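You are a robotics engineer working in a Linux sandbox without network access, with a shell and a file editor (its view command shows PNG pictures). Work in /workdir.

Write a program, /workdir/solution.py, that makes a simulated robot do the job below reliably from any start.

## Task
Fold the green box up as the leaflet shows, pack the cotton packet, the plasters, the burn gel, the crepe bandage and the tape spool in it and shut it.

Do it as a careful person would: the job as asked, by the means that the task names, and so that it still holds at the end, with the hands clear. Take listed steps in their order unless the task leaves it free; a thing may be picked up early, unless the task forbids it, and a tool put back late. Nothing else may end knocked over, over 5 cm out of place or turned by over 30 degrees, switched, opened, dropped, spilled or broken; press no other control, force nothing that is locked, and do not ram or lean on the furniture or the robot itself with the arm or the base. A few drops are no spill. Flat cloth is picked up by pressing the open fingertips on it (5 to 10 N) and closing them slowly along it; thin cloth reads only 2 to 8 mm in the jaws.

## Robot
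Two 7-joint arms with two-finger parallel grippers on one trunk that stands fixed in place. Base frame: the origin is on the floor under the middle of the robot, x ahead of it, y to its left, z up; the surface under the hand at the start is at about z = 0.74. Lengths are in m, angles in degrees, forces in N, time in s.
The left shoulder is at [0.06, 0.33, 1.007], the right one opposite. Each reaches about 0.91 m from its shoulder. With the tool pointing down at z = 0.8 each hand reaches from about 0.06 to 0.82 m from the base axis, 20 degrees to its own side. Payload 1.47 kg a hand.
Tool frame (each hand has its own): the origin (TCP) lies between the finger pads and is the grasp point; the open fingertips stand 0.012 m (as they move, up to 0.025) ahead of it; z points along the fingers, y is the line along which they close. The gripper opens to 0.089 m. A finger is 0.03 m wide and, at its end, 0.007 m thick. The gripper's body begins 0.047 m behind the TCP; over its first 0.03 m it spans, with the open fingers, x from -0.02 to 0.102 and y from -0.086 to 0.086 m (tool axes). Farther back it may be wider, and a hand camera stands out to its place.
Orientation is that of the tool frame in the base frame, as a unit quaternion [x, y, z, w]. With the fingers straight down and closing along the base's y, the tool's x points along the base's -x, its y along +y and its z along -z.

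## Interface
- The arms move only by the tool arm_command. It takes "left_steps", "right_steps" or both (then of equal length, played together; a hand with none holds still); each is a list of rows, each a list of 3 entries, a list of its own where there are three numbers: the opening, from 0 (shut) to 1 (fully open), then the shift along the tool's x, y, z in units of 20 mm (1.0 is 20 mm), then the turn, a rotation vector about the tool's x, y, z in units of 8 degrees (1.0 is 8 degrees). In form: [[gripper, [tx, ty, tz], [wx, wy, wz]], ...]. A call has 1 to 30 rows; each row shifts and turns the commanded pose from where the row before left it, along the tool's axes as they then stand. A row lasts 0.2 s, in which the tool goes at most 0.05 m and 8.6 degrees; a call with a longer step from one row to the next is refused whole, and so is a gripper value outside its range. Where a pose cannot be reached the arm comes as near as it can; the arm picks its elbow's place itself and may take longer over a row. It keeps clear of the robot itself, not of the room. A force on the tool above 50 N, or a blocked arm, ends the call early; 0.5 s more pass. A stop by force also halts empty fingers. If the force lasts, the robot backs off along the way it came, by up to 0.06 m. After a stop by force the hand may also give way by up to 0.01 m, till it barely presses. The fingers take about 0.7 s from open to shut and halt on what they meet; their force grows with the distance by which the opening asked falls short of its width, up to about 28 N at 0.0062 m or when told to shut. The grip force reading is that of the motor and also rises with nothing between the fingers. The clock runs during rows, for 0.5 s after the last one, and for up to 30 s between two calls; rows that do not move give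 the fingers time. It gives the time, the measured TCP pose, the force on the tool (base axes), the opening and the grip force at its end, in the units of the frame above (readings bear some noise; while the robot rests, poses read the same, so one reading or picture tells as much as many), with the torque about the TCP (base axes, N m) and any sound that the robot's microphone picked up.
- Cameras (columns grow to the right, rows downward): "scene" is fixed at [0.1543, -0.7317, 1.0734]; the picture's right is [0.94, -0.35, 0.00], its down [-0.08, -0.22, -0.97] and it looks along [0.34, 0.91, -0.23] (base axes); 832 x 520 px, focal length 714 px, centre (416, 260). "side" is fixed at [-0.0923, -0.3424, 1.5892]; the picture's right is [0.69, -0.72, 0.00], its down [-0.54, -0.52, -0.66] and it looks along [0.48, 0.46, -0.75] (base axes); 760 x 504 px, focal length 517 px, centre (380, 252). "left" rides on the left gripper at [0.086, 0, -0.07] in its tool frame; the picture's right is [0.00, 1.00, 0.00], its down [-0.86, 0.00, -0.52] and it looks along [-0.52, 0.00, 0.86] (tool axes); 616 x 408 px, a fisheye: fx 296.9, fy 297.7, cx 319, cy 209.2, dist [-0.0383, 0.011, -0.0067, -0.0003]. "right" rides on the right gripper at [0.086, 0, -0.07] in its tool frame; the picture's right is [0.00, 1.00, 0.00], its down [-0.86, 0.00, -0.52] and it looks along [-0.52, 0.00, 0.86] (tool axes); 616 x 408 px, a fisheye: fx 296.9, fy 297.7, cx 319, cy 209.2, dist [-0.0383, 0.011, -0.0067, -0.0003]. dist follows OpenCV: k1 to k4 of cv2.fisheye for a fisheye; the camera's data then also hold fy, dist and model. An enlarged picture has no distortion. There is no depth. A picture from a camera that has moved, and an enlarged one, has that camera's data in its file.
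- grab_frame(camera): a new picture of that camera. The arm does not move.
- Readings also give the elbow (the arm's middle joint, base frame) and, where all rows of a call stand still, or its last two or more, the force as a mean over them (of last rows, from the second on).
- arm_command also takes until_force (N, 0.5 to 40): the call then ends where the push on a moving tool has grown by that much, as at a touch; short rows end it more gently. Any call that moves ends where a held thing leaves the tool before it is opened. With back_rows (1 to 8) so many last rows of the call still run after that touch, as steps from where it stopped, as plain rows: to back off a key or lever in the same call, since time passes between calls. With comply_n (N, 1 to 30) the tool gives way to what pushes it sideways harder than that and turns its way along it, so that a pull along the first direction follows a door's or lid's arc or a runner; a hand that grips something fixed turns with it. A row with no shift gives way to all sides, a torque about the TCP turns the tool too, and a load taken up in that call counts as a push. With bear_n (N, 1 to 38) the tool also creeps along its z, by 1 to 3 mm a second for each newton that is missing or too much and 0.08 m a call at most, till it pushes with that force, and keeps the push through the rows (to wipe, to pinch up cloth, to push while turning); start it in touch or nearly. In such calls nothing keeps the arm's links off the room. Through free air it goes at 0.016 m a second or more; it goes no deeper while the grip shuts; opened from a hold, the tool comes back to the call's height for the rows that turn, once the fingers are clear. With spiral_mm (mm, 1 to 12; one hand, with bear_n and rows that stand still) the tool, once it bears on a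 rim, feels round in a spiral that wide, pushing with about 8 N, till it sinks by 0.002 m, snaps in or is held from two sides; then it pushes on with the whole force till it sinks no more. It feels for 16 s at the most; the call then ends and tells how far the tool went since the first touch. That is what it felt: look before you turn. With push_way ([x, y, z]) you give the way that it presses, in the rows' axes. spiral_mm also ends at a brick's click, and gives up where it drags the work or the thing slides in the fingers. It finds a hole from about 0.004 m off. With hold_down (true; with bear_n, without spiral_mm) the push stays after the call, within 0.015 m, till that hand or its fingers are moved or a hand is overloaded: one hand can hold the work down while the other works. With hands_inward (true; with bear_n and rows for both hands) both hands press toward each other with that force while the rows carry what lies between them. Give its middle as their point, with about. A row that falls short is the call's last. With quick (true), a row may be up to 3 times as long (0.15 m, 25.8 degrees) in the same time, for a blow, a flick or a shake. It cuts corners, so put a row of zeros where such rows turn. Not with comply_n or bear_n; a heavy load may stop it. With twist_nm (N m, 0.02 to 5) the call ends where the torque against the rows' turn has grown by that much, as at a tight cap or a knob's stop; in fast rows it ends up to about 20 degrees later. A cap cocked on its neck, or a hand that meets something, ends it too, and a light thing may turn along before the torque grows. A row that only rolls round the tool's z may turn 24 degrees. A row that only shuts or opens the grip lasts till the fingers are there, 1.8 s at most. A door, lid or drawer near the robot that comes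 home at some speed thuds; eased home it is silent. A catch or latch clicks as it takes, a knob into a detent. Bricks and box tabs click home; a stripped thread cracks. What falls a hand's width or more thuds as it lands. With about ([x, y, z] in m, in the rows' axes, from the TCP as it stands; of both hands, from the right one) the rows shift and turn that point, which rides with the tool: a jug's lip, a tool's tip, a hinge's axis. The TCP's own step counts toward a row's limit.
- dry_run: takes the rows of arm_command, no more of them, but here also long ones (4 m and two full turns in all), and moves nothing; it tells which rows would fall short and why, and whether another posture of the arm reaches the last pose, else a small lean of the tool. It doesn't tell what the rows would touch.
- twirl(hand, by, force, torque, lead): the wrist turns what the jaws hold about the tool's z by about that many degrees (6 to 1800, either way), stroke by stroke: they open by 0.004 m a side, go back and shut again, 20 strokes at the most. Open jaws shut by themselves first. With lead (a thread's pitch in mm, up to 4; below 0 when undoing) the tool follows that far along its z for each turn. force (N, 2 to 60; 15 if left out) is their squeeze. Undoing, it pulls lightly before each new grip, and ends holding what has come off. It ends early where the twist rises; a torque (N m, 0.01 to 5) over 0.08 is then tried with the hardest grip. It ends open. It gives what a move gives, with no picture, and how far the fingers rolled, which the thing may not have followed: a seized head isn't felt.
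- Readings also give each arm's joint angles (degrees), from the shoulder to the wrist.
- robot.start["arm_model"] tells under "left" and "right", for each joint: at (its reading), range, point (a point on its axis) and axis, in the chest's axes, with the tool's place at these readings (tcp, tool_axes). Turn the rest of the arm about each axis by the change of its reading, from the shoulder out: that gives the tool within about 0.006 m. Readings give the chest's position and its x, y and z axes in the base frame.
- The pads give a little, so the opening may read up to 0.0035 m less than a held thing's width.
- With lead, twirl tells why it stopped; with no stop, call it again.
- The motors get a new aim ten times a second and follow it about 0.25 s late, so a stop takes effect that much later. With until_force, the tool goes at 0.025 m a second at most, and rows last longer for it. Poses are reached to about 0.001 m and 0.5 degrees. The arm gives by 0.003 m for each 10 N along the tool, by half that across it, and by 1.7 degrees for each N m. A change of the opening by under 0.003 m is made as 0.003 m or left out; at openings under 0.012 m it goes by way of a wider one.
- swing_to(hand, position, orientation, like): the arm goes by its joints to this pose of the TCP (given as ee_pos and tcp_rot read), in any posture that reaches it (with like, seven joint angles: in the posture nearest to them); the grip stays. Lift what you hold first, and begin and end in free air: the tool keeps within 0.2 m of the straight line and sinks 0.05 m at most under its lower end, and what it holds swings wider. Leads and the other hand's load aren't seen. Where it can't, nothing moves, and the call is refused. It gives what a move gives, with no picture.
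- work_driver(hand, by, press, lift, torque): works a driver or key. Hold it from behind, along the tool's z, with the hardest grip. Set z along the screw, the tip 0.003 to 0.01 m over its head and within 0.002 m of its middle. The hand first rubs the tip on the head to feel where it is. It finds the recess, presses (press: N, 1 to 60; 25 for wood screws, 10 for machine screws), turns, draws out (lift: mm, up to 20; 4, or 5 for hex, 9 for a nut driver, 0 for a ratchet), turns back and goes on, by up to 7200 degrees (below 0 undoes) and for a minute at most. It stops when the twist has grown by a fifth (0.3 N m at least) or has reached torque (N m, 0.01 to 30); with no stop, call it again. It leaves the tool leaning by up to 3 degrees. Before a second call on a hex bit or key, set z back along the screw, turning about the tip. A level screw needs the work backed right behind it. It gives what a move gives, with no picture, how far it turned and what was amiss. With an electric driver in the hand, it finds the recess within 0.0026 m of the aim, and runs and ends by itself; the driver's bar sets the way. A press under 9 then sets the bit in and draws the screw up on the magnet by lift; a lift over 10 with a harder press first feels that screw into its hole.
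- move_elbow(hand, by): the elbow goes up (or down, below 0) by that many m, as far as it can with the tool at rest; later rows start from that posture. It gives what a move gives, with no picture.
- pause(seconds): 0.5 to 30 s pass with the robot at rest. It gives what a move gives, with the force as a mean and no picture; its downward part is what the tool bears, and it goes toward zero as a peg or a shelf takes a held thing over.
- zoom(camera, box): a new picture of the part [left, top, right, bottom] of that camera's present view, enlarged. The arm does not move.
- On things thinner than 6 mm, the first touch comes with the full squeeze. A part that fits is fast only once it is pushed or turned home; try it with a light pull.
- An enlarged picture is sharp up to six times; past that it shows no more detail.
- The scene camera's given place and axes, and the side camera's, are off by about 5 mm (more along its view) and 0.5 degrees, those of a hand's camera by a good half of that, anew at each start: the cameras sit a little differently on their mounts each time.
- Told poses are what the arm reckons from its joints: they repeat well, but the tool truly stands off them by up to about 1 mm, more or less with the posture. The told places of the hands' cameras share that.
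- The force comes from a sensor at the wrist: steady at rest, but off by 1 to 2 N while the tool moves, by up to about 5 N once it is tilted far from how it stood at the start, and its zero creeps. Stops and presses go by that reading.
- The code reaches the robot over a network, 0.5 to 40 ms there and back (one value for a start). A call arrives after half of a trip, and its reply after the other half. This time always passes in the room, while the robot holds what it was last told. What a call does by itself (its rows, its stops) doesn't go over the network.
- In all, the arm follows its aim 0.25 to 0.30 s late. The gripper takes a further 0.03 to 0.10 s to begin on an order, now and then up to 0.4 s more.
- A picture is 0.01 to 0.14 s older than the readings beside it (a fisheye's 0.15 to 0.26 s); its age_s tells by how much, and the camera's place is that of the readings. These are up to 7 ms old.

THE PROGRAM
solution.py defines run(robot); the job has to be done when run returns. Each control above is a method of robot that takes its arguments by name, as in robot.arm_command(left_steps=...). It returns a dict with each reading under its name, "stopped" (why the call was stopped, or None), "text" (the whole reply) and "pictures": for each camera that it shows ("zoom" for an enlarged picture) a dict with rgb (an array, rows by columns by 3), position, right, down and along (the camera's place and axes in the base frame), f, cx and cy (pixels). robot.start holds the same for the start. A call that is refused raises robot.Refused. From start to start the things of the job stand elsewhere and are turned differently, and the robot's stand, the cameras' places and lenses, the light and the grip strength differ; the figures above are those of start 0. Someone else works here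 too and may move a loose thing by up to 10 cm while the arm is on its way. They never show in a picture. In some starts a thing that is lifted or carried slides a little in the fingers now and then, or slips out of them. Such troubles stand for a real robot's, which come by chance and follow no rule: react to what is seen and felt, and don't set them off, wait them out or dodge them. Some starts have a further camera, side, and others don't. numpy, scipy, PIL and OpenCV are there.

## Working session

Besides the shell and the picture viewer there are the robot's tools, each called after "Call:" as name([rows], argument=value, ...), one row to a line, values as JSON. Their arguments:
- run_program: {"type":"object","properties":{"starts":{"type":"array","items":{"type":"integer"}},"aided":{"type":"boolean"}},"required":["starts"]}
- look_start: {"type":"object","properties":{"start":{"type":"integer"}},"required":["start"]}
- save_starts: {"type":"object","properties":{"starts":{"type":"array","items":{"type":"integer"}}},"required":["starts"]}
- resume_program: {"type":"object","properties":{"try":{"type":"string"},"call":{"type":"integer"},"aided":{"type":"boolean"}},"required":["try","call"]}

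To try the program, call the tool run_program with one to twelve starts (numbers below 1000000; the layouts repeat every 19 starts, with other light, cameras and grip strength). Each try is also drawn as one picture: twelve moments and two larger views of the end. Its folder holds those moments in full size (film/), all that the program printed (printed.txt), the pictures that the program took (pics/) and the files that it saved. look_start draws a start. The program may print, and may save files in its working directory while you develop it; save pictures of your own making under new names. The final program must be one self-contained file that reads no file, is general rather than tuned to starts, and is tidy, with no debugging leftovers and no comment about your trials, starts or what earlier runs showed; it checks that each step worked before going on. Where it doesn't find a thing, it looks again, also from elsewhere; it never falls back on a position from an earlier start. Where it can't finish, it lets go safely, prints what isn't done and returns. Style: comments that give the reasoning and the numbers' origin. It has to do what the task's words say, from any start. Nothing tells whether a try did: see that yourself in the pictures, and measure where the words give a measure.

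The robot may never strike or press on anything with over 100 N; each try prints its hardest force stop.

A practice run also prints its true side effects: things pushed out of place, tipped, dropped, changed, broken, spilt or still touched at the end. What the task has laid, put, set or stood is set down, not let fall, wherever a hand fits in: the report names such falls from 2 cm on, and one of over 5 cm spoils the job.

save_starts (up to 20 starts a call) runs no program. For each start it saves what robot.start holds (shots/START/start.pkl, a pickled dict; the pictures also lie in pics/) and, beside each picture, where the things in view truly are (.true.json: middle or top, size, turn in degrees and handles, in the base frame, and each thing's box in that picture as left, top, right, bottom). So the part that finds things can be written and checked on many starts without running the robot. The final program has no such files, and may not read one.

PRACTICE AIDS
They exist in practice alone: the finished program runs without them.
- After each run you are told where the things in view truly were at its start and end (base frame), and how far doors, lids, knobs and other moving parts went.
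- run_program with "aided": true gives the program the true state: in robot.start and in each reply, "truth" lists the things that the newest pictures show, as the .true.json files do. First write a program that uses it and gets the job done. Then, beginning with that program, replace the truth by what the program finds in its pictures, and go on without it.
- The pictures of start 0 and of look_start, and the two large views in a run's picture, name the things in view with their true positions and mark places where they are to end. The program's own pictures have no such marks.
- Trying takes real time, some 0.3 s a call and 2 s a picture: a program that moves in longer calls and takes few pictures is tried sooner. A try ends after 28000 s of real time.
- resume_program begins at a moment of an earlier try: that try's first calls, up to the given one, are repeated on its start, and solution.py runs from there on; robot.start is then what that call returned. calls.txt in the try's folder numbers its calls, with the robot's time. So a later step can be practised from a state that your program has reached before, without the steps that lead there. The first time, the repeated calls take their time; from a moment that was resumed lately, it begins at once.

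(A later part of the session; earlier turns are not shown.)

View /tmp/a.png

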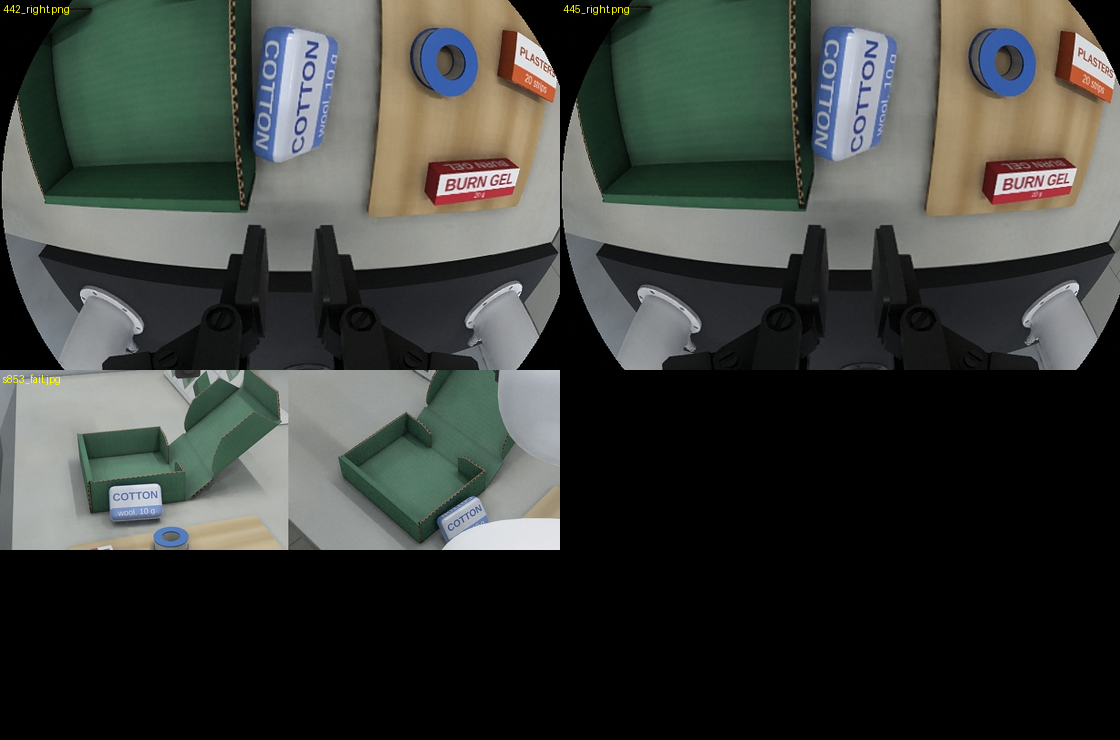

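```bash
cd /workdir && wc -l src/*.py && cat src/p7_pack.py
```

```text
  183 src/p1_geometry.py
  188 src/p2_vision.py
   93 src/p3_goods.py
  138 src/p4_arms.py
  174 src/p5_work.py
  369 src/p6_fold.py
  316 src/p7_pack.py
 1461 total
# ---------------------------------------------------------------------------------------------------------------
# Packing and shutting

# A perfect match scores 1 and a plain patch of the good's colour 0.3; from a little over that it earns a closer look.
FOUND, LIKELY = 0.55, 0.4
HOVER = 100.0  # the tips' height for a close look and for empty ways
GRIP_DEPTH = 12.0  # how far the tips reach down a good's flanks: deeper, the knuckles would meet the walls
# (x, y, height, yaw) of the right hand, from which its camera covers its side of the table; None stands for the box.
LOOKOUTS = ((450, -110, 200, -180), None, (420, -120, 200, -90), (360, 20, 220, -180), (420, -260, 220, -180))


def lid_point(slope, distance, above=CARD / 2):
    """(u, z) of a point of the lid, that far from its crease, when the lid points at slope (180 is shut).

    Pushed from behind, lid and back wall rise nearly as one till the wall stands.
    """
    wall = min(slope, np.interp(slope, [41, 105], [41, 90]))
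    return np.array([HALF_DEPTH, CARD / 2]) + WALL * heading(wall) + distance * heading(slope) + above * heading(slope - 90)


class Packer(Folder):
    def __init__(self, robot):
        super().__init__(robot)
        self.grey = None  # the table's colour in the right camera; too little of the table shows in its close views
        self.attempts = dict.fromkeys(GOODS, 0)

    def park_left(self):
        """Keep the left hand where it sees the box and leaves the right one room over all of it."""
        if self.aim(LEFT)[1] < 220:
            self.travel({LEFT: pose(0, 240, 170, OUTWARD, opening=OPEN)})

    def look_down(self, x, y, z, yaw, short=0):
        """The right camera's view of a place, from that high and that far short of it. The box has a quarter less light."""
        self.park_left()
        table = self.state["table"]
        self.arms.travel({RIGHT: np.array([x - short, y, table + z, yaw, 0, 0, 20 if short else OPEN])}, table + HOVER)
        self.arms.pause(0.5)
        self.arms.settle([RIGHT])
        if self.grey is None:
            self.grey = self.arms.view(RIGHT).grey
        return self.arms.view(RIGHT, self.grey * (0.75 if self.floor_at(x, y) == CARD else 1))

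    def look_into_box(self):
        view = self.look_down(self.state["x"], self.state["y"], 130, self.state["yaw"] - AHEAD)
        self.look()
        self.park_left()
        return view

    def find_in_box(self, view, good, reach):
        return find_good(view, self.state, good.ways_to_lie(), CARD, (self.state["x"], self.state["y"]), reach)

    def box_place(self, x, y, turn=0):
        return self.to_box(np.array([x, y, 0, turn, 0, 0, 0]))[[0, 1, 3]]

    def floor_at(self, x, y):
        return CARD if (np.abs(self.box_place(x, y)[:2]) < (HALF_DEPTH, HALF_WIDTH)).all() else BOARD

    def straighten_arm(self):
        """The right elbow wanders outward with each good, so it is brought back, away from the box."""
        x, y, height, yaw = LOOKOUTS[0]
        self.arms.travel({RIGHT: np.array([x, y, TABLE + height, yaw, 0, 0, OPEN])}, TABLE + HOVER)
        self.arms.swing(RIGHT, self.arms.aim[RIGHT])

    def search_good(self, good):
        """Look for a good over the table, in the box and from further places, and take a close look at what seems to be it.

        Returns that close view, the good's place and turn, and the good as it lies.
        """
        self.straighten_arm()
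        for lookout in LOOKOUTS:
            if lookout:
                score, x, y, *_ = find_good(self.look_down(*lookout), self.state, good.ways_to_lie(), BOARD, lookout[:2], 260)
            else:
                score, x, y, *_ = self.find_in_box(self.look_into_box(), good, 110)
            for _ in range(3):
                if score < LIKELY:
                    break
                seen = x, y
                view = self.look_down(x, y, HOVER, -AHEAD, 55)  # puts the camera over it and the hand's shadow off it
                score, x, y, turn, guise = find_good(view, self.state, good.ways_to_lie(), self.floor_at(x, y), seen, 130)
                if score > FOUND and np.hypot(x - seen[0], y - seen[1]) < 20:
                    return view, x, y, turn, guise
        raise Mishap("it is nowhere to be seen")

    def touch_top(self, name):
        """Find a good and feel for its top, since it may lie on anything. Returns it as it lies, and the hand's pose there."""
        def on_middle(z):
            u, v, yaw = self.box_place(x, y, turn)
            yaw = (yaw + 285) % 180 - 285  # of the two yaws that fit, the one that keeps the camera away from the lid
            if good.is_round():  # any yaw fits, so later attempts try others
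                yaw = (good.slot[2] if self.floor_at(x, y) == CARD else -90) - 45 * (self.attempts[name] // 3)
            return pose(u, v, z, yaw, opening=max(good.width - 24, 0))

        view, x, y, turn, good = self.search_good(GOODS[name])
        self.move(RIGHT, [on_middle(HOVER), on_middle(WALL + 15)], speed=120)
        if self.move(RIGHT, on_middle(14), speed=10, until_force=2):  # between the board's height and the lowest good's
            raise Mishap("it is no longer where it was")

        # With the top's height known, the picture tells better where it lies and which way up.
        top = self.here(RIGHT)[2]
        _, x, y, turn, good = max(find_good(view, self.state, [guise], top - guise.height, (x, y), 20)
                                  for guise in GOODS[name].ways_to_lie())
        return good, on_middle(top)

    def poise(self, top):
        """Rise to 10 mm over a good's top and take up that pose there, leaving the jaws time to follow."""
        above = shifted(top, z=10)
        self.move(RIGHT, [shifted(self.aim(RIGHT), z=above[2] - self.aim(RIGHT)[2]), above, above, above], speed=60)

    def blocked_side(self):
        """Which finger (1 or -1 along the closing line) has come down on something, by the torque of pressing on it."""
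        light = self.arms.torque(RIGHT)
        self.move(RIGHT, shifted(self.here(RIGHT), z=-2))
        return np.sign((light - self.arms.torque(RIGHT)) @ tool_axes(*self.arms.aim[RIGHT][3:6])[:, 0])

    def straddle(self, top, opening):
        """Lower the open jaws round a good. If a finger is blocked, edge away, or else draw the good away by its top."""
        wide = shifted(top, opening=opening)
        for _ in range(3):
            self.poise(wide)
            self.move(RIGHT, shifted(wide, z=-GRIP_DEPTH), speed=12, until_force=3)
            if self.here(RIGHT)[2] < top[2] - GRIP_DEPTH / 2:
                return
            if not self.retries:  # it may just have been moved since the last look
                raise Mishap("a finger came down on something")
            away = -self.blocked_side() * tool_axes(top[3])[:2, 1]
            wide = shifted(wide, *3 * away)
        self.poise(top)
        self.move(RIGHT, [shifted(top, *way * away, -3) for way in (0, 0, 28)], speed=20)
        self.let_go(RIGHT)
        raise Mishap("the fingers found no room beside it")

    def pick(self, name):
        """Take a good across its width. Returns it as it lay, and the pose in which it was taken."""
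        good, top = self.touch_top(name)
        inside = (np.abs(top[:2]) < (HALF_DEPTH, HALF_WIDTH)).all()
        self.straddle(top, good.width + (9 if inside else 15))  # the box is cramped
        if good.height > WALL - 5:  # on edge it is too tall for the lid: topple it, away from the nearest wall
            across = tool_axes(top[3])[:2, 1]
            self.move(RIGHT, shifted(self.aim(RIGHT), *across * np.sign(across @ top[:2]) * (-45 if inside else 45)), speed=40)
            raise Mishap("it stood on edge")
        for opening in good.width + np.arange(6, -13, -3):  # by feel, in the jaws' smallest steps: the goods crush easily
            self.move(RIGHT, shifted(self.aim(RIGHT), opening=opening))
            if self.arms.reading["right_grasp_force"] > 2.5:  # empty jaws at rest read under 1 N
                self.load = good
                return good, self.aim(RIGHT)
        raise Mishap("the jaws closed on nothing")

    def carry(self, way, speed=150, **options):
        if not self.move(RIGHT, way, speed=speed, carrying=True, **options) and LOST_LOAD in self.arms.reading["stopped"]:
            self.load = None
            raise Mishap("it slipped out of the fingers")

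    def is_held(self, good):
        """Whether the good's middle is between the pads, which hide its rim and take nearly half of the light."""
        *tips, z = self.arms.aim[RIGHT][:3]
        foot = z - self.state["table"] + GRIP_DEPTH - good.height
        score, x, y, *_ = find_good(self.arms.view(RIGHT, 0.55 * self.grey), self.state, [good], foot, tips, 16)
        return score > 0.3 and np.hypot(x - tips[0], y - tips[1]) < 13  # the play that it has at its place, with dodging

    def lower(self, z):
        """Lower the hand till it or its load touches, as it should with the tips at z. Returns how much too early it did."""
        near, beyond = (shifted(self.aim(RIGHT), z=z + above - self.aim(RIGHT)[2]) for above in (8, -4))
        self.carry([near, *blend(near, beyond, 6)], speed=25, until_force=3)
        return self.here(RIGHT)[2] - z

    def release(self):
        """Open just past the good's full width, to which a soft one swells again; the box has room for no more."""
        free = shifted(self.aim(RIGHT), opening=max(self.arms.width(RIGHT), self.load.width) + 5)
        self.load = None
        self.move(RIGHT, [free, free])
        self.move(RIGHT, shifted(self.aim(RIGHT), z=HOVER - self.aim(RIGHT)[2]), speed=100)

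    def withdraw(self):
        with suppress(Mishap):
            if self.load:
                self.lower(4)
                self.release()
        self.load = None
        super().withdraw()

    def stowed(self):
        """name: (u, v) of the goods in the box that keep two cards' thickness off the walls, for the flap and the wings."""
        view, places = self.look_into_box(), {}
        for name in GOODS:
            score, *place, good = self.find_in_box(view, GOODS[name], 80)
            u, v, turn = self.box_place(*place)
            half_u, half_v = np.abs(about_z(0 if good.is_round() else turn)[:2, :2]) @ (good.length / 2, good.width / 2)
            if score > FOUND and u - half_u > -64 and u + half_u < 75 and abs(v) + half_v < 88:
                places[name] = np.array([u, v])
        return places

    def is_packed(self, name):
        """Whether a good lies near its place. Each further attempt is a risk, so it eases what counts as near."""
        off = np.abs(self.stowed().get(name, np.inf) - np.array(GOODS[name].slot[:2]))
        return (off < 8 * self.attempts[name]).all()

    def pack(self, name):
        """Carry a good just over the others to the box, lift it over the wall abreast of its place and set it down."""
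        def holding(u, v, foot, yaw=GOODS[name].slot[2]):
            return pose(u, v, foot + good.height - GRIP_DEPTH, yaw, opening=taken[6])

        if self.attempts[name] > 3 and self.is_packed(name):  # it has slipped into the box, and gives the fingers no room
            return True
        self.attempts[name] += 1
        good, taken = self.pick(name)
        low, high = BOARD + 36, WALL + CARD + 12  # its foot passes about 12 mm over the other goods, and over the wall
        beside = -HALF_WIDTH - good.width / 2 - 30  # where a knuckle still clears the wall
        outside = taken[1] < beside - 20
        self.carry(holding(*taken[:2], low if outside else high, taken[3]))
        if outside:
            self.carry(holding(good.slot[0], beside - 20, low))
        self.look()
        self.park_left()
        if self.is_held(good):
            if outside:
                self.carry(holding(good.slot[0], beside, high))
            for dodge in ((0, 0), (-6, 0), (6, 0), (0, -6), (0, 6)):  # it may have slid in the jaws, or a neighbour lie askew
                self.carry([holding(*self.aim(RIGHT)[:2], high), holding(*np.add(good.slot[:2], dodge), high)])
                if self.lower(holding(0, 0, CARD)[2]) < GRIP_DEPTH:  # sagging in the jaws explains no more than that
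                    self.release()
                    return self.is_packed(name)
        self.carry([holding(*self.aim(RIGHT)[:2], high), holding(*taken[:2], high, taken[3])])
        raise Mishap("it is not held well enough to go into its place")

    def make_room(self):
        """Open the jaws between the cotton and the plasters, so that they leave room for the gel and two fingers."""
        between = pose(-22, -6, HOVER, -AHEAD)
        self.look_into_box()
        self.move(RIGHT, between)
        if self.lower(12) > 0:
            raise Mishap("the lane is blocked")
        self.move(RIGHT, [shifted(self.aim(RIGHT), opening=opening) for opening in (12, 22, 30, 36, 41, 41, 25)])
        self.move(RIGHT, shifted(between, opening=25), speed=100)
        return len(self.stowed()) >= 2

    def tidy(self):
        """Setting one good down may have pushed another: put right what is out of place."""
        strays = sorted(GOODS.keys() - self.stowed().keys())
        if strays:
            self.pack(strays[0])
        return not strays

    def shut(self):
        """Swing the lid over, pinch its flap inward till it clears the inner wall, and press the lid down."""
        def on_lid(slope, lean, opening, inset, back=0):
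            if slope - lean < 90:  # the lid still overhangs, so its far crease bears on the pad
                u, z = lid_point(slope, LID)
                return pose(u + back, 5, z + 1, 270, (-lean, 0), opening, (0, opening / 2, -inset))
            u, z = lid_point(slope, LID - inset)
            return far_pad(u + back, z + 1, lean, opening, v=5)

        def swinging(slope, back=0):
            return on_lid(slope, np.interp(slope, [60, 110], [-25, -6]), np.interp(slope, [45, 70], [55, 80]), 26, back)

        def on_flap(slope, flap):
            return lid_point(slope, LID, 0) + 29 * heading(slope + flap) + CARD / 2 * heading(slope + flap - 90)

        def pinching(slope, tip):
            """The far fingertip on the lid, 40 mm from the flap's crease, and the near one at tip."""
            across = lid_point(slope, LID - 40) - tip
            return on_lid(slope, np.degrees(np.arctan2(across[1], across[0])), np.linalg.norm(across), 40, 5)

        corner = pose(-84, -82, WALL + CARD, -AHEAD, (-12, -42))  # on the front wall's end, clear of lid and left hand
        start = self.state["back wall"] + self.state["lid"]
        crease = (HALF_DEPTH, CARD / 2) + WALL * heading(self.state["back wall"]) + LID * heading(start)
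        behind = far_pad(crease[0] + 20, crease[1] - 15, -10, 75, v=5)
        self.straighten_arm()
        self.approach({LEFT: shifted(behind, z=75), RIGHT: shifted(corner, z=24)})
        self.hold(RIGHT, corner, 26)

        self.expect({"back wall": 50, "lid": 45, "flap": 60}, 6)  # where the lid springs back to if the flap does not hold
        du, dz = crease - lid_point(start, LID, 0)  # a lid that has sprung back starts off the arc
        self.move(LEFT, [behind, *(shifted(swinging(slope), u=du * share, z=dz * share)
                                   for slope, share in np.linspace((start, 1), (150, 0), 15))], speed=80)
        # The flap's edge passes behind the wall from 99 degrees on; the pinch loses about 7 degrees by slip.
        tuck = [on_lid(150, -8, 80, 40, 5), *(pinching(slope, on_flap(slope, flap)) for slope, flap in
                                              ((150, 50), (150, 75), (150, 92), (150, 109), (158, 109), (165, 109)))]
        self.move(LEFT, tuck, speed=30, turn=20)
        if self.force(LEFT)[2] < 5:  # 1 N if the flap hangs free, 9 N if it has come down on the wall
            # The near finger leaves the flap just over the wall's top, while the far one takes the lid on down.
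            leaving = ((166.5, -64), (168, -69), (170, -78), (172, -91))
            self.move(LEFT, [*(pinching(slope, (u, WALL + 8)) for slope, u in leaving),
                             *(on_lid(slope, 0, 80, 40, -3) for slope in (176, 179))], speed=40, turn=25)
            self.move(LEFT, shifted(self.aim(LEFT), z=max(WALL + CARD - self.here(LEFT)[2], -5)))  # flush with the walls
            self.arms.pause(5)
            self.let_go(LEFT)
        else:
            self.move(LEFT, tuck[::-1], speed=60)
        self.move(LEFT, [swinging(slope, 10) for slope in range(155, 69, -17)], speed=120)  # so a lid that follows is led back
        self.let_go(RIGHT)
        self.travel({hand: watching(hand) for hand in HANDS})
        self.look([{"back wall": 88, "lid": lid, "flap": 88} for lid in (92, 86, 80)]
                  + [{"back wall": wall, "lid": lid, "flap": 60} for wall in (30, 40, 50) for lid in range(0, 61, 6)])
        return self.state["back wall"] + self.state["lid"] > 177

    def plan(self):
        packing = [(f"packing the {name}", self.pack, name) for name in GOODS]
        return [*super().plan(), *packing[:2], ("making room for the burn gel", self.make_room), *packing[2:],
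                ("checking the packed goods", self.tidy), ("shutting the lid", self.shut)]


def run(robot):
    packer = Packer(robot)
    plan = packer.plan()
    try:
        packer.find_blank()
        while plan:
            packer.insist(*plan[0])
            del plan[0]
        print("The box is folded, packed and shut.")
    except (GiveUp, Mishap, robot.Refused) as reason:
        print(f"Stopped: {reason}. Not done: {'; '.join(step[0] for step in plan)}.")
        packer.withdraw()
```

```bash
cd /workdir && cat src/p3_goods.py && cat b.py && ls runs | tail -20
```

```text
# ---------------------------------------------------------------------------------------------------------------
# Seeing the goods: the pattern of each one's top is matched in a picture laid out on the plane of that top.

BOARD = 9.0  # the thickness of the board that the goods lie on; each pick checks it by touch

# Colours as (hue, its tolerance, least and most saturation, least brightness against the table's).
BLUE, ORANGE, RED = (223, 25, 0.25, 1, 0.85), (14, 10, 0.43, 1, 0.85), (353, 11, 0.4, 1, 0.72)
TAN, WHITE = (34, 28, 0.1, 0.26, 0.25), (0, 360, -1, 0.22, 1.15)


class Good(NamedTuple):
    length: float
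    width: float
    height: float
    colour: tuple
    band: float  # the share of the top's width that has this colour, along one edge or round the rim
    level: float  # the height at which its outline shows: less than its own if its flanks look like its top
    slot: tuple  # where it is set down in the box: u, v and the hand's yaw
    tumbled: tuple = ()  # (width, height) upside down or on a side, as it may lie after a fall

    def is_round(self):
        return self.length == self.width

    def ways_to_lie(self):
        """The good upright, and tumbled, when it shows little but its colour."""
        return [self, *(self._replace(width=width, height=height, level=self.level * height / self.height, band=1.0)
                        for width, height in self.tumbled)]


# The goods' own sizes and print, and a layout that fits them all on the box's floor.
# The long goods lie side by side in front, 7 mm clear of the inner wall for the lid's flap, the round ones behind.
# A finger takes up 17 mm, so pads keep 21 mm off the side walls, and behind they turn away from the gel's end.
GOODS = {
    "cotton packet": Good(77, 51, 24, BLUE, 0.35, 20, (-21, 46, -180), ((51, 24), (24, 51))),
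    "plasters": Good(70, 42, 20, ORANGE, 0.35, 20, (-24, -51, -180), ((42, 20), (20, 42))),
    "burn gel": Good(94, 28, 22, RED, 0.35, 22, (-11, -6, -170), ((28, 22), (22, 28))),
    "crepe bandage": Good(42, 42, 25, TAN, 1.0, 21, (46, 49, 12), ((25, 42),)),
    "tape spool": Good(48, 48, 18, BLUE, 0.48, 18, (43, -49, -20)),
}


def likeness(hsv, colour):
    """From 0 to 1, how well each pixel has this colour."""
    hue, tolerance, pale, full, dim = colour
    off = np.abs((hsv[..., 0] - hue + 180) % 360 - 180)
    margins = ((tolerance - off) / 6, (hsv[..., 1] - pale) / 0.06, (full - hsv[..., 1]) / 0.06, (hsv[..., 2] - dim) / 0.25)
    return np.clip(np.array(margins) + 0.5, 0, 1).prod(0).astype(np.float32)


def patterns(good, turn, cell):
    """(colour, weights) pairs that reward the colour where the top has it and fine it in a 5 mm seam around."""
    span = np.arange(-(good.length // cell * 0.6 // 1) - 4, good.length // cell * 0.6 // 1 + 5) * cell
    along, across, _ = (table_grid(span, span, 0) @ about_z(turn)).transpose(2, 0, 1)
    if good.is_round():
        outside = np.hypot(along, across) - good.width / 2
        parts = [(good.colour, (outside < 0) & (outside >= -good.band * good.width / 2))]
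    else:
        outside = np.maximum(np.abs(along) - good.length / 2, np.abs(across) - good.width / 2)
        band = (outside < 0) & (across < (good.band - 0.5) * good.width)
        parts = [(good.colour, band), (WHITE, (outside < 0) & ~band)][:2 if good.band < 1 else 1]
    seams = [(outside < 5) & ~region for _, region in parts]
    return [(colour, np.float32(region / region.sum() - 0.7 * seam / seam.sum()))
            for (colour, region), seam in zip(parts, seams)]


def match_good(view, state, good, floor, centre, reach, cell, turns):
    """The best (score, x, y, turn) for a good that stands at height floor within reach of centre."""
    count = int(reach / cell) + len(patterns(good, 0, cell)[0][1]) // 2
    span = np.arange(-count, count + 1) * cell
    pixels = view.project(table_grid(centre[0] + span, centre[1] + span, state["table"] + floor + good.level), state)
    hsv = cv2.cvtColor(sample(view.rgb, pixels), cv2.COLOR_RGB2HSV)
    maps = {colour: likeness(hsv, colour) for colour in (good.colour, WHITE)}
    turns = turns[:1] if good.is_round() else turns
    parts = np.array([[cv2.matchTemplate(maps[colour], weights, cv2.TM_CCORR) for colour, weights in patterns(good, turn, cell)]
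                      for turn in turns])
    scores = np.maximum(parts, 0).prod(1) ** (1 / parts.shape[1])  # a geometric mean, so one colour alone is no match
    # The peak can be flat-topped, so take the middle of its top.
    best = np.array(np.unravel_index(scores.argmax(), scores.shape))
    top = np.argwhere(scores > scores.max() - 0.02)
    turn, row, column = top[(np.abs(top - best) <= (3, 6, 6)).all(1)].mean(0)
    return (scores.max(), centre[0] + (column - int(reach / cell)) * cell, centre[1] + (row - int(reach / cell)) * cell,
            np.interp(turn, range(len(turns)), turns))


def find_good(view, state, guises, floor, centre, reach):
    """The best (score, x, y, turn, guise): for each guise a coarse match over all turns, then a fine one round it."""
    results = []
    for good in guises:
        _, x, y, turn = match_good(view, state, good, floor, centre, reach, 2.0, np.arange(-180, 180, 8.0))
        results.append((*match_good(view, state, good, floor, (x, y), 8, 0.8, turn + np.arange(-10, 11, 2.0)), good))
    return max(results)


"""b.py [run step] [NAME=value ...]: build solution.py with the harness; 'b.py final' builds it without"""
import sys,glob,py_compile
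s=''.join(open(f).read() for f in sorted(glob.glob('/workdir/src/p*.py')))
a=[x for x in sys.argv[1:] if '=' not in x]
if a!=['final']:
    s+=open('/workdir/dev/harness.py').read()
    if a:
        d=sorted(glob.glob(f'/workdir/runs/{a[0]}*'))[0]
        r=[x for x in map(eval,open(d+'/steps.txt')) if x['k']==int(a[1])][0]
        s+=f'RESUME={r!r}\n'; print(d,r['what'],'call',r['n'])
    for x in sys.argv[1:]:
        if '=' in x: s+=(open(x[5:]).read() if x.startswith('file=') else x)+'\n'
open('/workdir/solution.py','w').write(s.rstrip()+'\n'); py_compile.compile('/workdir/solution.py',doraise=True)
120_start1015
120_start1016
121_start1007
121_start1008
121_start1010
121_start1015
122_start1007
123_start1007
124_start1015
125_start1015
126_start1008
127_start1015
127_start2001
127_start2002
127_start2003
127_start2004
127_start2005
127_start2006
127_start2007
127_start2008
```

```bash
cd /workdir && cat src/p1_geometry.py src/p4_arms.py
```

```text
"""Fold a card mailer box, pack five first-aid goods into it and shut it.

A model of the box, with an angle for each crease, is fitted to the hand cameras' pictures before and after each
step. That tells where to reach and whether the step worked; a step that did not is done again. One hand pins the
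card while the other folds, in the leaflet's order. The right hand then packs the goods and the left shuts the lid.

Lengths are in mm, angles in degrees, forces in N.

Box frame: the origin is on the table under the middle of the box's floor, u points to the lid, v to the left,
z up. A hand pose is [x, y, z, yaw, tilt about x, tilt about y, opening] in the base frame. Its point is the
middle between the fingertips, because the tips do the folding and move against the TCP as the jaws open.
"""
import re
from contextlib import suppress
from typing import NamedTuple

import cv2
import numpy as np
from scipy.spatial.transform import Rotation

# A hand is named by the sign of its side, so that one routine serves both sides and -hand is the other hand.
LEFT, RIGHT = 1, -1
HANDS = (LEFT, RIGHT)
SIDE = {LEFT: "left", RIGHT: "right"}
OPEN = 89.0  # the jaws' full opening
TABLE = 740.0  # the table's height as told


class Mishap(Exception):
    """A step went wrong in a way that another try may mend."""


class GiveUp(Exception):
    """The job cannot be finished."""


def sind(angle):
    return np.sin(np.radians(angle))


def cosd(angle):
    return np.cos(np.radians(angle))


def heading(angle):
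    return np.array([cosd(angle), sind(angle)])


def rotation(vector):
    return Rotation.from_rotvec(vector, degrees=True).as_matrix()


def about_z(angle):
    return rotation([0, 0, angle])


# ---------------------------------------------------------------------------------------------------------------
# The hand's shape


def tool_axes(yaw, tilt_x=0, tilt_y=0):
    """The tool's axes as columns. At yaw 0 the fingers point down and the camera is on the robot's side."""
    return rotation([tilt_x, tilt_y, 0]) @ about_z(yaw) @ np.diag([-1.0, 1.0, -1.0])


def tip_lead(opening):
    """How far the tips stand ahead of the TCP: they ride on 55 mm links, 12 mm ahead when open, 25 at most."""
    return np.sqrt(55 ** 2 - (opening / 2 - 9) ** 2) - 29.75


def hand_blocks(opening):
    """Boxes (low corner, high corner) that enclose the hand, in tool axes from the middle of the tips."""
    pad, body, links = opening / 2, -tip_lead(opening) - 47, 60 + 26 * opening / OPEN
    return np.array([
        [[-15, pad, -39], [15, pad + 13, 0]],  # the fingers
        [[-15, -pad - 13, -39], [15, -pad, 0]],
        [[-15, pad, -60], [15, pad + 35, -30]],  # their knuckles
        [[-15, -pad - 35, -60], [15, -pad, -30]],
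        [[-17, -links, -105], [17, links, -55]],  # the links
        [[-38, -52, body - 110], [38, 52, body]],  # the body
        [[30, -22, body - 60], [102, 22, body - 5]],  # the camera
        [[-60, -25, body - 85], [0, 25, body - 30]],  # its clamp
        [[-42, -42, body - 230], [42, 42, body - 110]],  # the wrist
    ])


CAMERA_BLOCK = 6
BLOCK_SKIN = np.array([p for p in np.ndindex(7, 7, 7) if 0 in p or 6 in p]) / 6


def hand_gap(first, second):
    """The least distance between two hands at these poses."""
    gap = np.inf
    for one, other in ((first, second), (second, first)):
        blocks = hand_blocks(one[6])
        skin = (blocks[:, :1] + BLOCK_SKIN * (blocks[:, 1:] - blocks[:, :1])).reshape(-1, 3)
        skin = (skin @ tool_axes(*one[3:6]).T + one[:3] - other[:3]) @ tool_axes(*other[3:6])
        blocks = hand_blocks(other[6])
        outside = np.maximum(blocks[:, :1] - skin, skin - blocks[:, 1:])
        gap = min(gap, (np.linalg.norm(np.maximum(outside, 0), axis=2) + np.minimum(outside.max(2), 0)).min())
    return gap


# ---------------------------------------------------------------------------------------------------------------
# The box's shape. The creases and cut edges of the flat blank were measured in rectified pictures of it.

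CARD = 3.0  # the card's thickness
HALF_DEPTH, HALF_WIDTH = 77.0, 96.3  # the floor, from its middle to its creases
WALL = 52.4  # front and back wall, crease to crease
WALL_TOP, INNER_WALL = 7.3, 51.2
SIDE_WALL, EAR_HINGE = 53.7, 73.3
LID, WING_HINGE, WING, FLAP = 143.6, 91.7, 45.8, 46.2
LID_HINGE = HALF_DEPTH + WALL
FLAP_HINGE = LID_HINGE + LID


def blank():
    """name: (parent, a point of the crease, the direction away from the parent, outline), parents first."""
    def band(u0, half0, u1, half1):
        return [(u0, half0), (u1, half1), (u1, -half1), (u0, -half0)]

    top = -HALF_DEPTH - WALL
    inner = top - WALL_TOP
    edge = inner - INNER_WALL
    tabbed = np.array([(inner, 93), (edge, 91.3), (edge, 69), (edge - CARD, 66), (edge - CARD, 38), (edge, 35)])
    panels = {
        "floor": (None, None, None, band(-HALF_DEPTH, HALF_WIDTH, HALF_DEPTH, HALF_WIDTH)),
        "front wall": ("floor", (-HALF_DEPTH, 0), (-1, 0), band(-HALF_DEPTH, 96.5, top, 96.5)),
        "wall top": ("front wall", (top, 0), (-1, 0), band(top, 94, inner, 94)),
        "inner wall": ("wall top", (inner, 0), (-1, 0), np.vstack([tabbed, tabbed[::-1] * (1, -1)])),
        "back wall": ("floor", (HALF_DEPTH, 0), (1, 0), band(HALF_DEPTH, 96.5, LID_HINGE, 96.5)),
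        "lid": ("back wall", (LID_HINGE, 0), (1, 0), band(LID_HINGE, WING_HINGE, FLAP_HINGE, WING_HINGE)),
        "flap": ("lid", (FLAP_HINGE, 0), (1, 0), band(FLAP_HINGE, 87, FLAP_HINGE + FLAP, 76)),
    }
    rim = HALF_WIDTH + SIDE_WALL
    side = np.array([(-EAR_HINGE, HALF_WIDTH), (-EAR_HINGE, rim), (EAR_HINGE, rim), (EAR_HINGE, HALF_WIDTH)])
    ear = np.array([(EAR_HINGE, 100), (133.5, 100), (133.5, 137.5), (113, 148), (EAR_HINGE, 148)])
    wing = np.array([(136, WING_HINGE), (139.5, 103), (147, 112.5), (166, 127), (188, WING_HINGE + WING),
                     (250, WING_HINGE + WING), (267, WING_HINGE)])
    for s, name in SIDE.items():
        panels[f"{name} side"] = ("floor", (0, s * HALF_WIDTH), (0, s), side * (1, s))
        panels[f"{name} front ear"] = (f"{name} side", (-EAR_HINGE, 0), (-1, 0), ear * (-1, s))
        panels[f"{name} back ear"] = (f"{name} side", (EAR_HINGE, 0), (1, 0), ear * (1, s))
        panels[f"{name} wing"] = ("lid", (0, s * WING_HINGE), (0, s), wing * (1, s))
    return panels


def densify(outline, step=5.0):
    """Points all along a closed outline, since a fisheye bends its straight edges."""
    corners = np.asarray(outline, float)
    return np.vstack([np.linspace(a, b, int(np.linalg.norm(b - a) / step) + 1, endpoint=False)
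                      for a, b in zip(corners, np.roll(corners, -1, axis=0))])


PANELS = blank()
OUTLINES = {name: densify(panel[3]) for name, panel in PANELS.items()}


def panel_frames(state):
    """name: (axes, origin) that take a point of the flat blank to the base frame.

    The state holds x, y, yaw and table, each crease's angle, and "tipped": 1 while the back wall lies on the
    table and carries the tray in the air, else 0.
    """
    def folded(frame, crease, outward, angle):
        axes, origin = frame
        turn, point = rotation(np.array([outward[1], -outward[0], 0.0]) * angle), np.array([*crease, 0.0])
        return axes @ turn, origin + axes @ (point - turn @ point)

    lying = about_z(state["yaw"]), np.array([state["x"], state["y"], state["table"] + CARD / 2])
    frames = {"floor": folded(lying, (HALF_DEPTH, 0), (-1, 0), state["tipped"] * state["back wall"])}
    for name, (parent, crease, outward, _) in PANELS.items():
        if parent:
            frames[name] = folded(frames[parent], crease, outward, state[name])
    return frames


def faces(state, eye):
    """name: the outline of that face of each panel which is turned to the eye. Cut edges are not green."""
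    return {name: OUTLINES[name] @ axes[:, :2].T + origin + axes[:, 2] * np.sign((eye - origin) @ axes[:, 2]) * CARD / 2
            for name, (axes, origin) in panel_frames(state).items()}


# ---------------------------------------------------------------------------------------------------------------
# Moving the arms

ROW_TIME, ROWS_PER_CALL = 0.2, 30
LOST_LOAD, TOUCH = "left the tool", "as was asked"  # how the robot words these two reasons for a stop


def blend(start, end, count):
    """count poses that lead evenly from start (left out) to end."""
    return list(np.linspace(start, end, count + 1)[1:])


class Arms:
    """Turns ways, given as lists of absolute hand poses, into the robot's relative rows."""

    def __init__(self, robot):
        self.robot, self.reading = robot, robot.start
        self.aim = {hand: np.array([0, 0, 0, 0, 0, 0, min(self.width(hand), OPEN)]) for hand in HANDS}
        self.zero = {hand: np.zeros(3) for hand in HANDS}
        self.settle(HANDS)

    def width(self, hand):
        return self.reading[f"{SIDE[hand]}_grip_width"] * 1000

    def force(self, hand):
        return np.array(self.reading[f"{SIDE[hand]}_force"]) - self.zero[hand]

    def torque(self, hand):
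        return np.array(self.reading[f"{SIDE[hand]}_wrist_torque"])

    def measured(self, hand):
        """The hand's pose by its readings, with the opening as asked and the yaw counted on from the aim's."""
        axes, aim = Rotation.from_quat(self.reading[f"{SIDE[hand]}_tcp_rot"]).as_matrix(), self.aim[hand]
        hinge = np.cross([0, 0, -1], axes[:, 2])
        tilt = hinge / (np.linalg.norm(hinge) + 1e-12) * np.degrees(np.arctan2(np.linalg.norm(hinge), -axes[2, 2]))
        closing = rotation(-tilt) @ axes[:, 1]
        yaw = aim[3] + (np.degrees(np.arctan2(-closing[0], closing[1])) - aim[3] + 180) % 360 - 180
        tips = np.array(self.reading[f"{SIDE[hand]}_ee_pos"]) * 1000 + axes[:, 2] * tip_lead(aim[6])
        return np.array([*tips, yaw, *tilt[:2], aim[6]])

    def settle(self, hands):
        """For hands at rest in free air: drop what error the relative rows have gathered, and zero the force."""
        for hand in hands:
            self.aim[hand] = self.measured(hand)
            self.zero[hand] += self.force(hand)

    def pause(self, seconds):
        self.reading = self.robot.pause(seconds=seconds)

    def view(self, hand, grey=None):
        picture = self.robot.grab_frame(camera=SIDE[hand])["pictures"][SIDE[hand]]
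        return View(hand, picture, {each: self.measured(each) for each in HANDS}, grey)

    @staticmethod
    def tcp(pose):
        axes = tool_axes(*pose[3:6])
        return pose[:3] - axes[:, 2] * tip_lead(pose[6]), axes

    def rows(self, hand, poses):
        rows, (place, axes) = [], self.tcp(self.aim[hand])
        for pose in poses:
            new_place, new_axes = self.tcp(pose)
            turn = Rotation.from_matrix(axes.T @ new_axes).as_rotvec(degrees=True)
            rows.append([float(np.clip(pose[6] / OPEN, 0, 1)), ((new_place - place) @ axes / 20).tolist(), (turn / 8).tolist()])
            place, axes = new_place, new_axes
        return rows

    def move(self, ways, speed=200, turn=40, carrying=False, **options):
        """Lead the hands along their ways in step. Returns False if a touch or a lost load ended the move."""
        ways = {hand: np.vstack([self.aim[hand], way]) for hand, way in ways.items()}
        steps = {hand: [] for hand in ways}
        for leg in range(1, max(map(len, ways.values()))):
            ends = {hand: way[np.minimum([leg - 1, leg], len(way) - 1)] for hand, way in ways.items()}
            seconds = max(max(np.linalg.norm((b - a)[:3]) / speed, 1.05 * np.linalg.norm((b - a)[3:6]) / turn)
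                          for a, b in ends.values())
            for hand, (a, b) in ends.items():
                steps[hand] += blend(a, b, int(seconds / ROW_TIME) + 1)
        while any(steps.values()):
            call = {hand: poses[:ROWS_PER_CALL] for hand, poses in steps.items()}
            idle = {hand: self.aim[hand] for hand in HANDS if hand not in call}
            self.reading = self.robot.arm_command(**{f"{SIDE[hand]}_steps": self.rows(hand, poses)
                                                     for hand, poses in call.items()}, **options)
            self.aim.update({hand: poses[-1] for hand, poses in call.items()})
            stop, done = self.reading["stopped"], ROWS_PER_CALL
            short = [key for key in self.reading if "out of reach" in key]
            if stop or short:
                self.aim = {hand: self.measured(hand) for hand in HANDS}
            if short:
                raise Mishap(f"{short[0]}: {self.reading[short[0]]}")
            if stop and LOST_LOAD in stop and not carrying:
                # Card that springs off a finger counts as a lost load. The stop also eases the other hand,
                # so that takes up its hold again before the move goes on.
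                done = int(re.search(r"row (\d+)", stop).group(1)) - 1
                if idle:
                    self.move(idle)
            elif stop and (LOST_LOAD in stop or TOUCH in stop):
                return False
            elif stop:
                raise Mishap(stop)
            steps = {hand: poses[done:] for hand, poses in steps.items()}
        return True

    def travel(self, goals, height):
        """Rise to height and go to above the goals, swerving outward as far as it takes to keep the hands apart."""
        def high(pose, hand, swerve=0):
            if hand not in goals:
                return self.aim[hand]
            return np.array([pose[0], pose[1] + swerve * (0.5 if hand == LEFT else -1), max(pose[2], height), *pose[3:]])

        def way(hand, swerve):
            start, goal = self.aim[hand], goals.get(hand)
            middle = [high(start, hand, swerve), high(goal, hand, swerve)] if swerve else []
            return [high(start, hand), *middle, high(goal, hand)]

        for swerve in range(0, 201, 40):
            left, right = ([pose for a, b in zip(poses, poses[1:]) for pose in np.linspace(a, b, 12)]
                           for poses in (way(LEFT, swerve), way(RIGHT, swerve)))
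            gaps = [hand_gap(*pair) for pair in zip(left, right)]
            if min(gaps) > min(20, gaps[0] - 2, gaps[-1] - 2):
                self.move({hand: way(hand, swerve) for hand in goals})
                return
        raise Mishap("the hands cannot pass each other")

    def swing(self, hand, pose):
        """Go to a pose with the elbow straight up and the wrist unflipped, where all joints have most room.

        If the robot finds no way there, the hand stays, and the rows that follow take it on from its present posture.
        """
        place, axes = self.tcp(pose)
        bearing = np.degrees(np.arctan2(330 - hand * place[1], place[0] - 60))  # inward, from the shoulder
        with suppress(self.robot.Refused):
            self.reading = self.robot.swing_to(
                hand=SIDE[hand], position=(place / 1000).tolist(), orientation=Rotation.from_matrix(axes).as_quat().tolist(),
                like=[float(bearing), 5, 0, 115, 0, 60, float(hand * pose[3] + bearing - 180)])
            self.aim[hand] = np.array([*pose[:6], self.aim[hand][6]])
        self.settle([hand])
```

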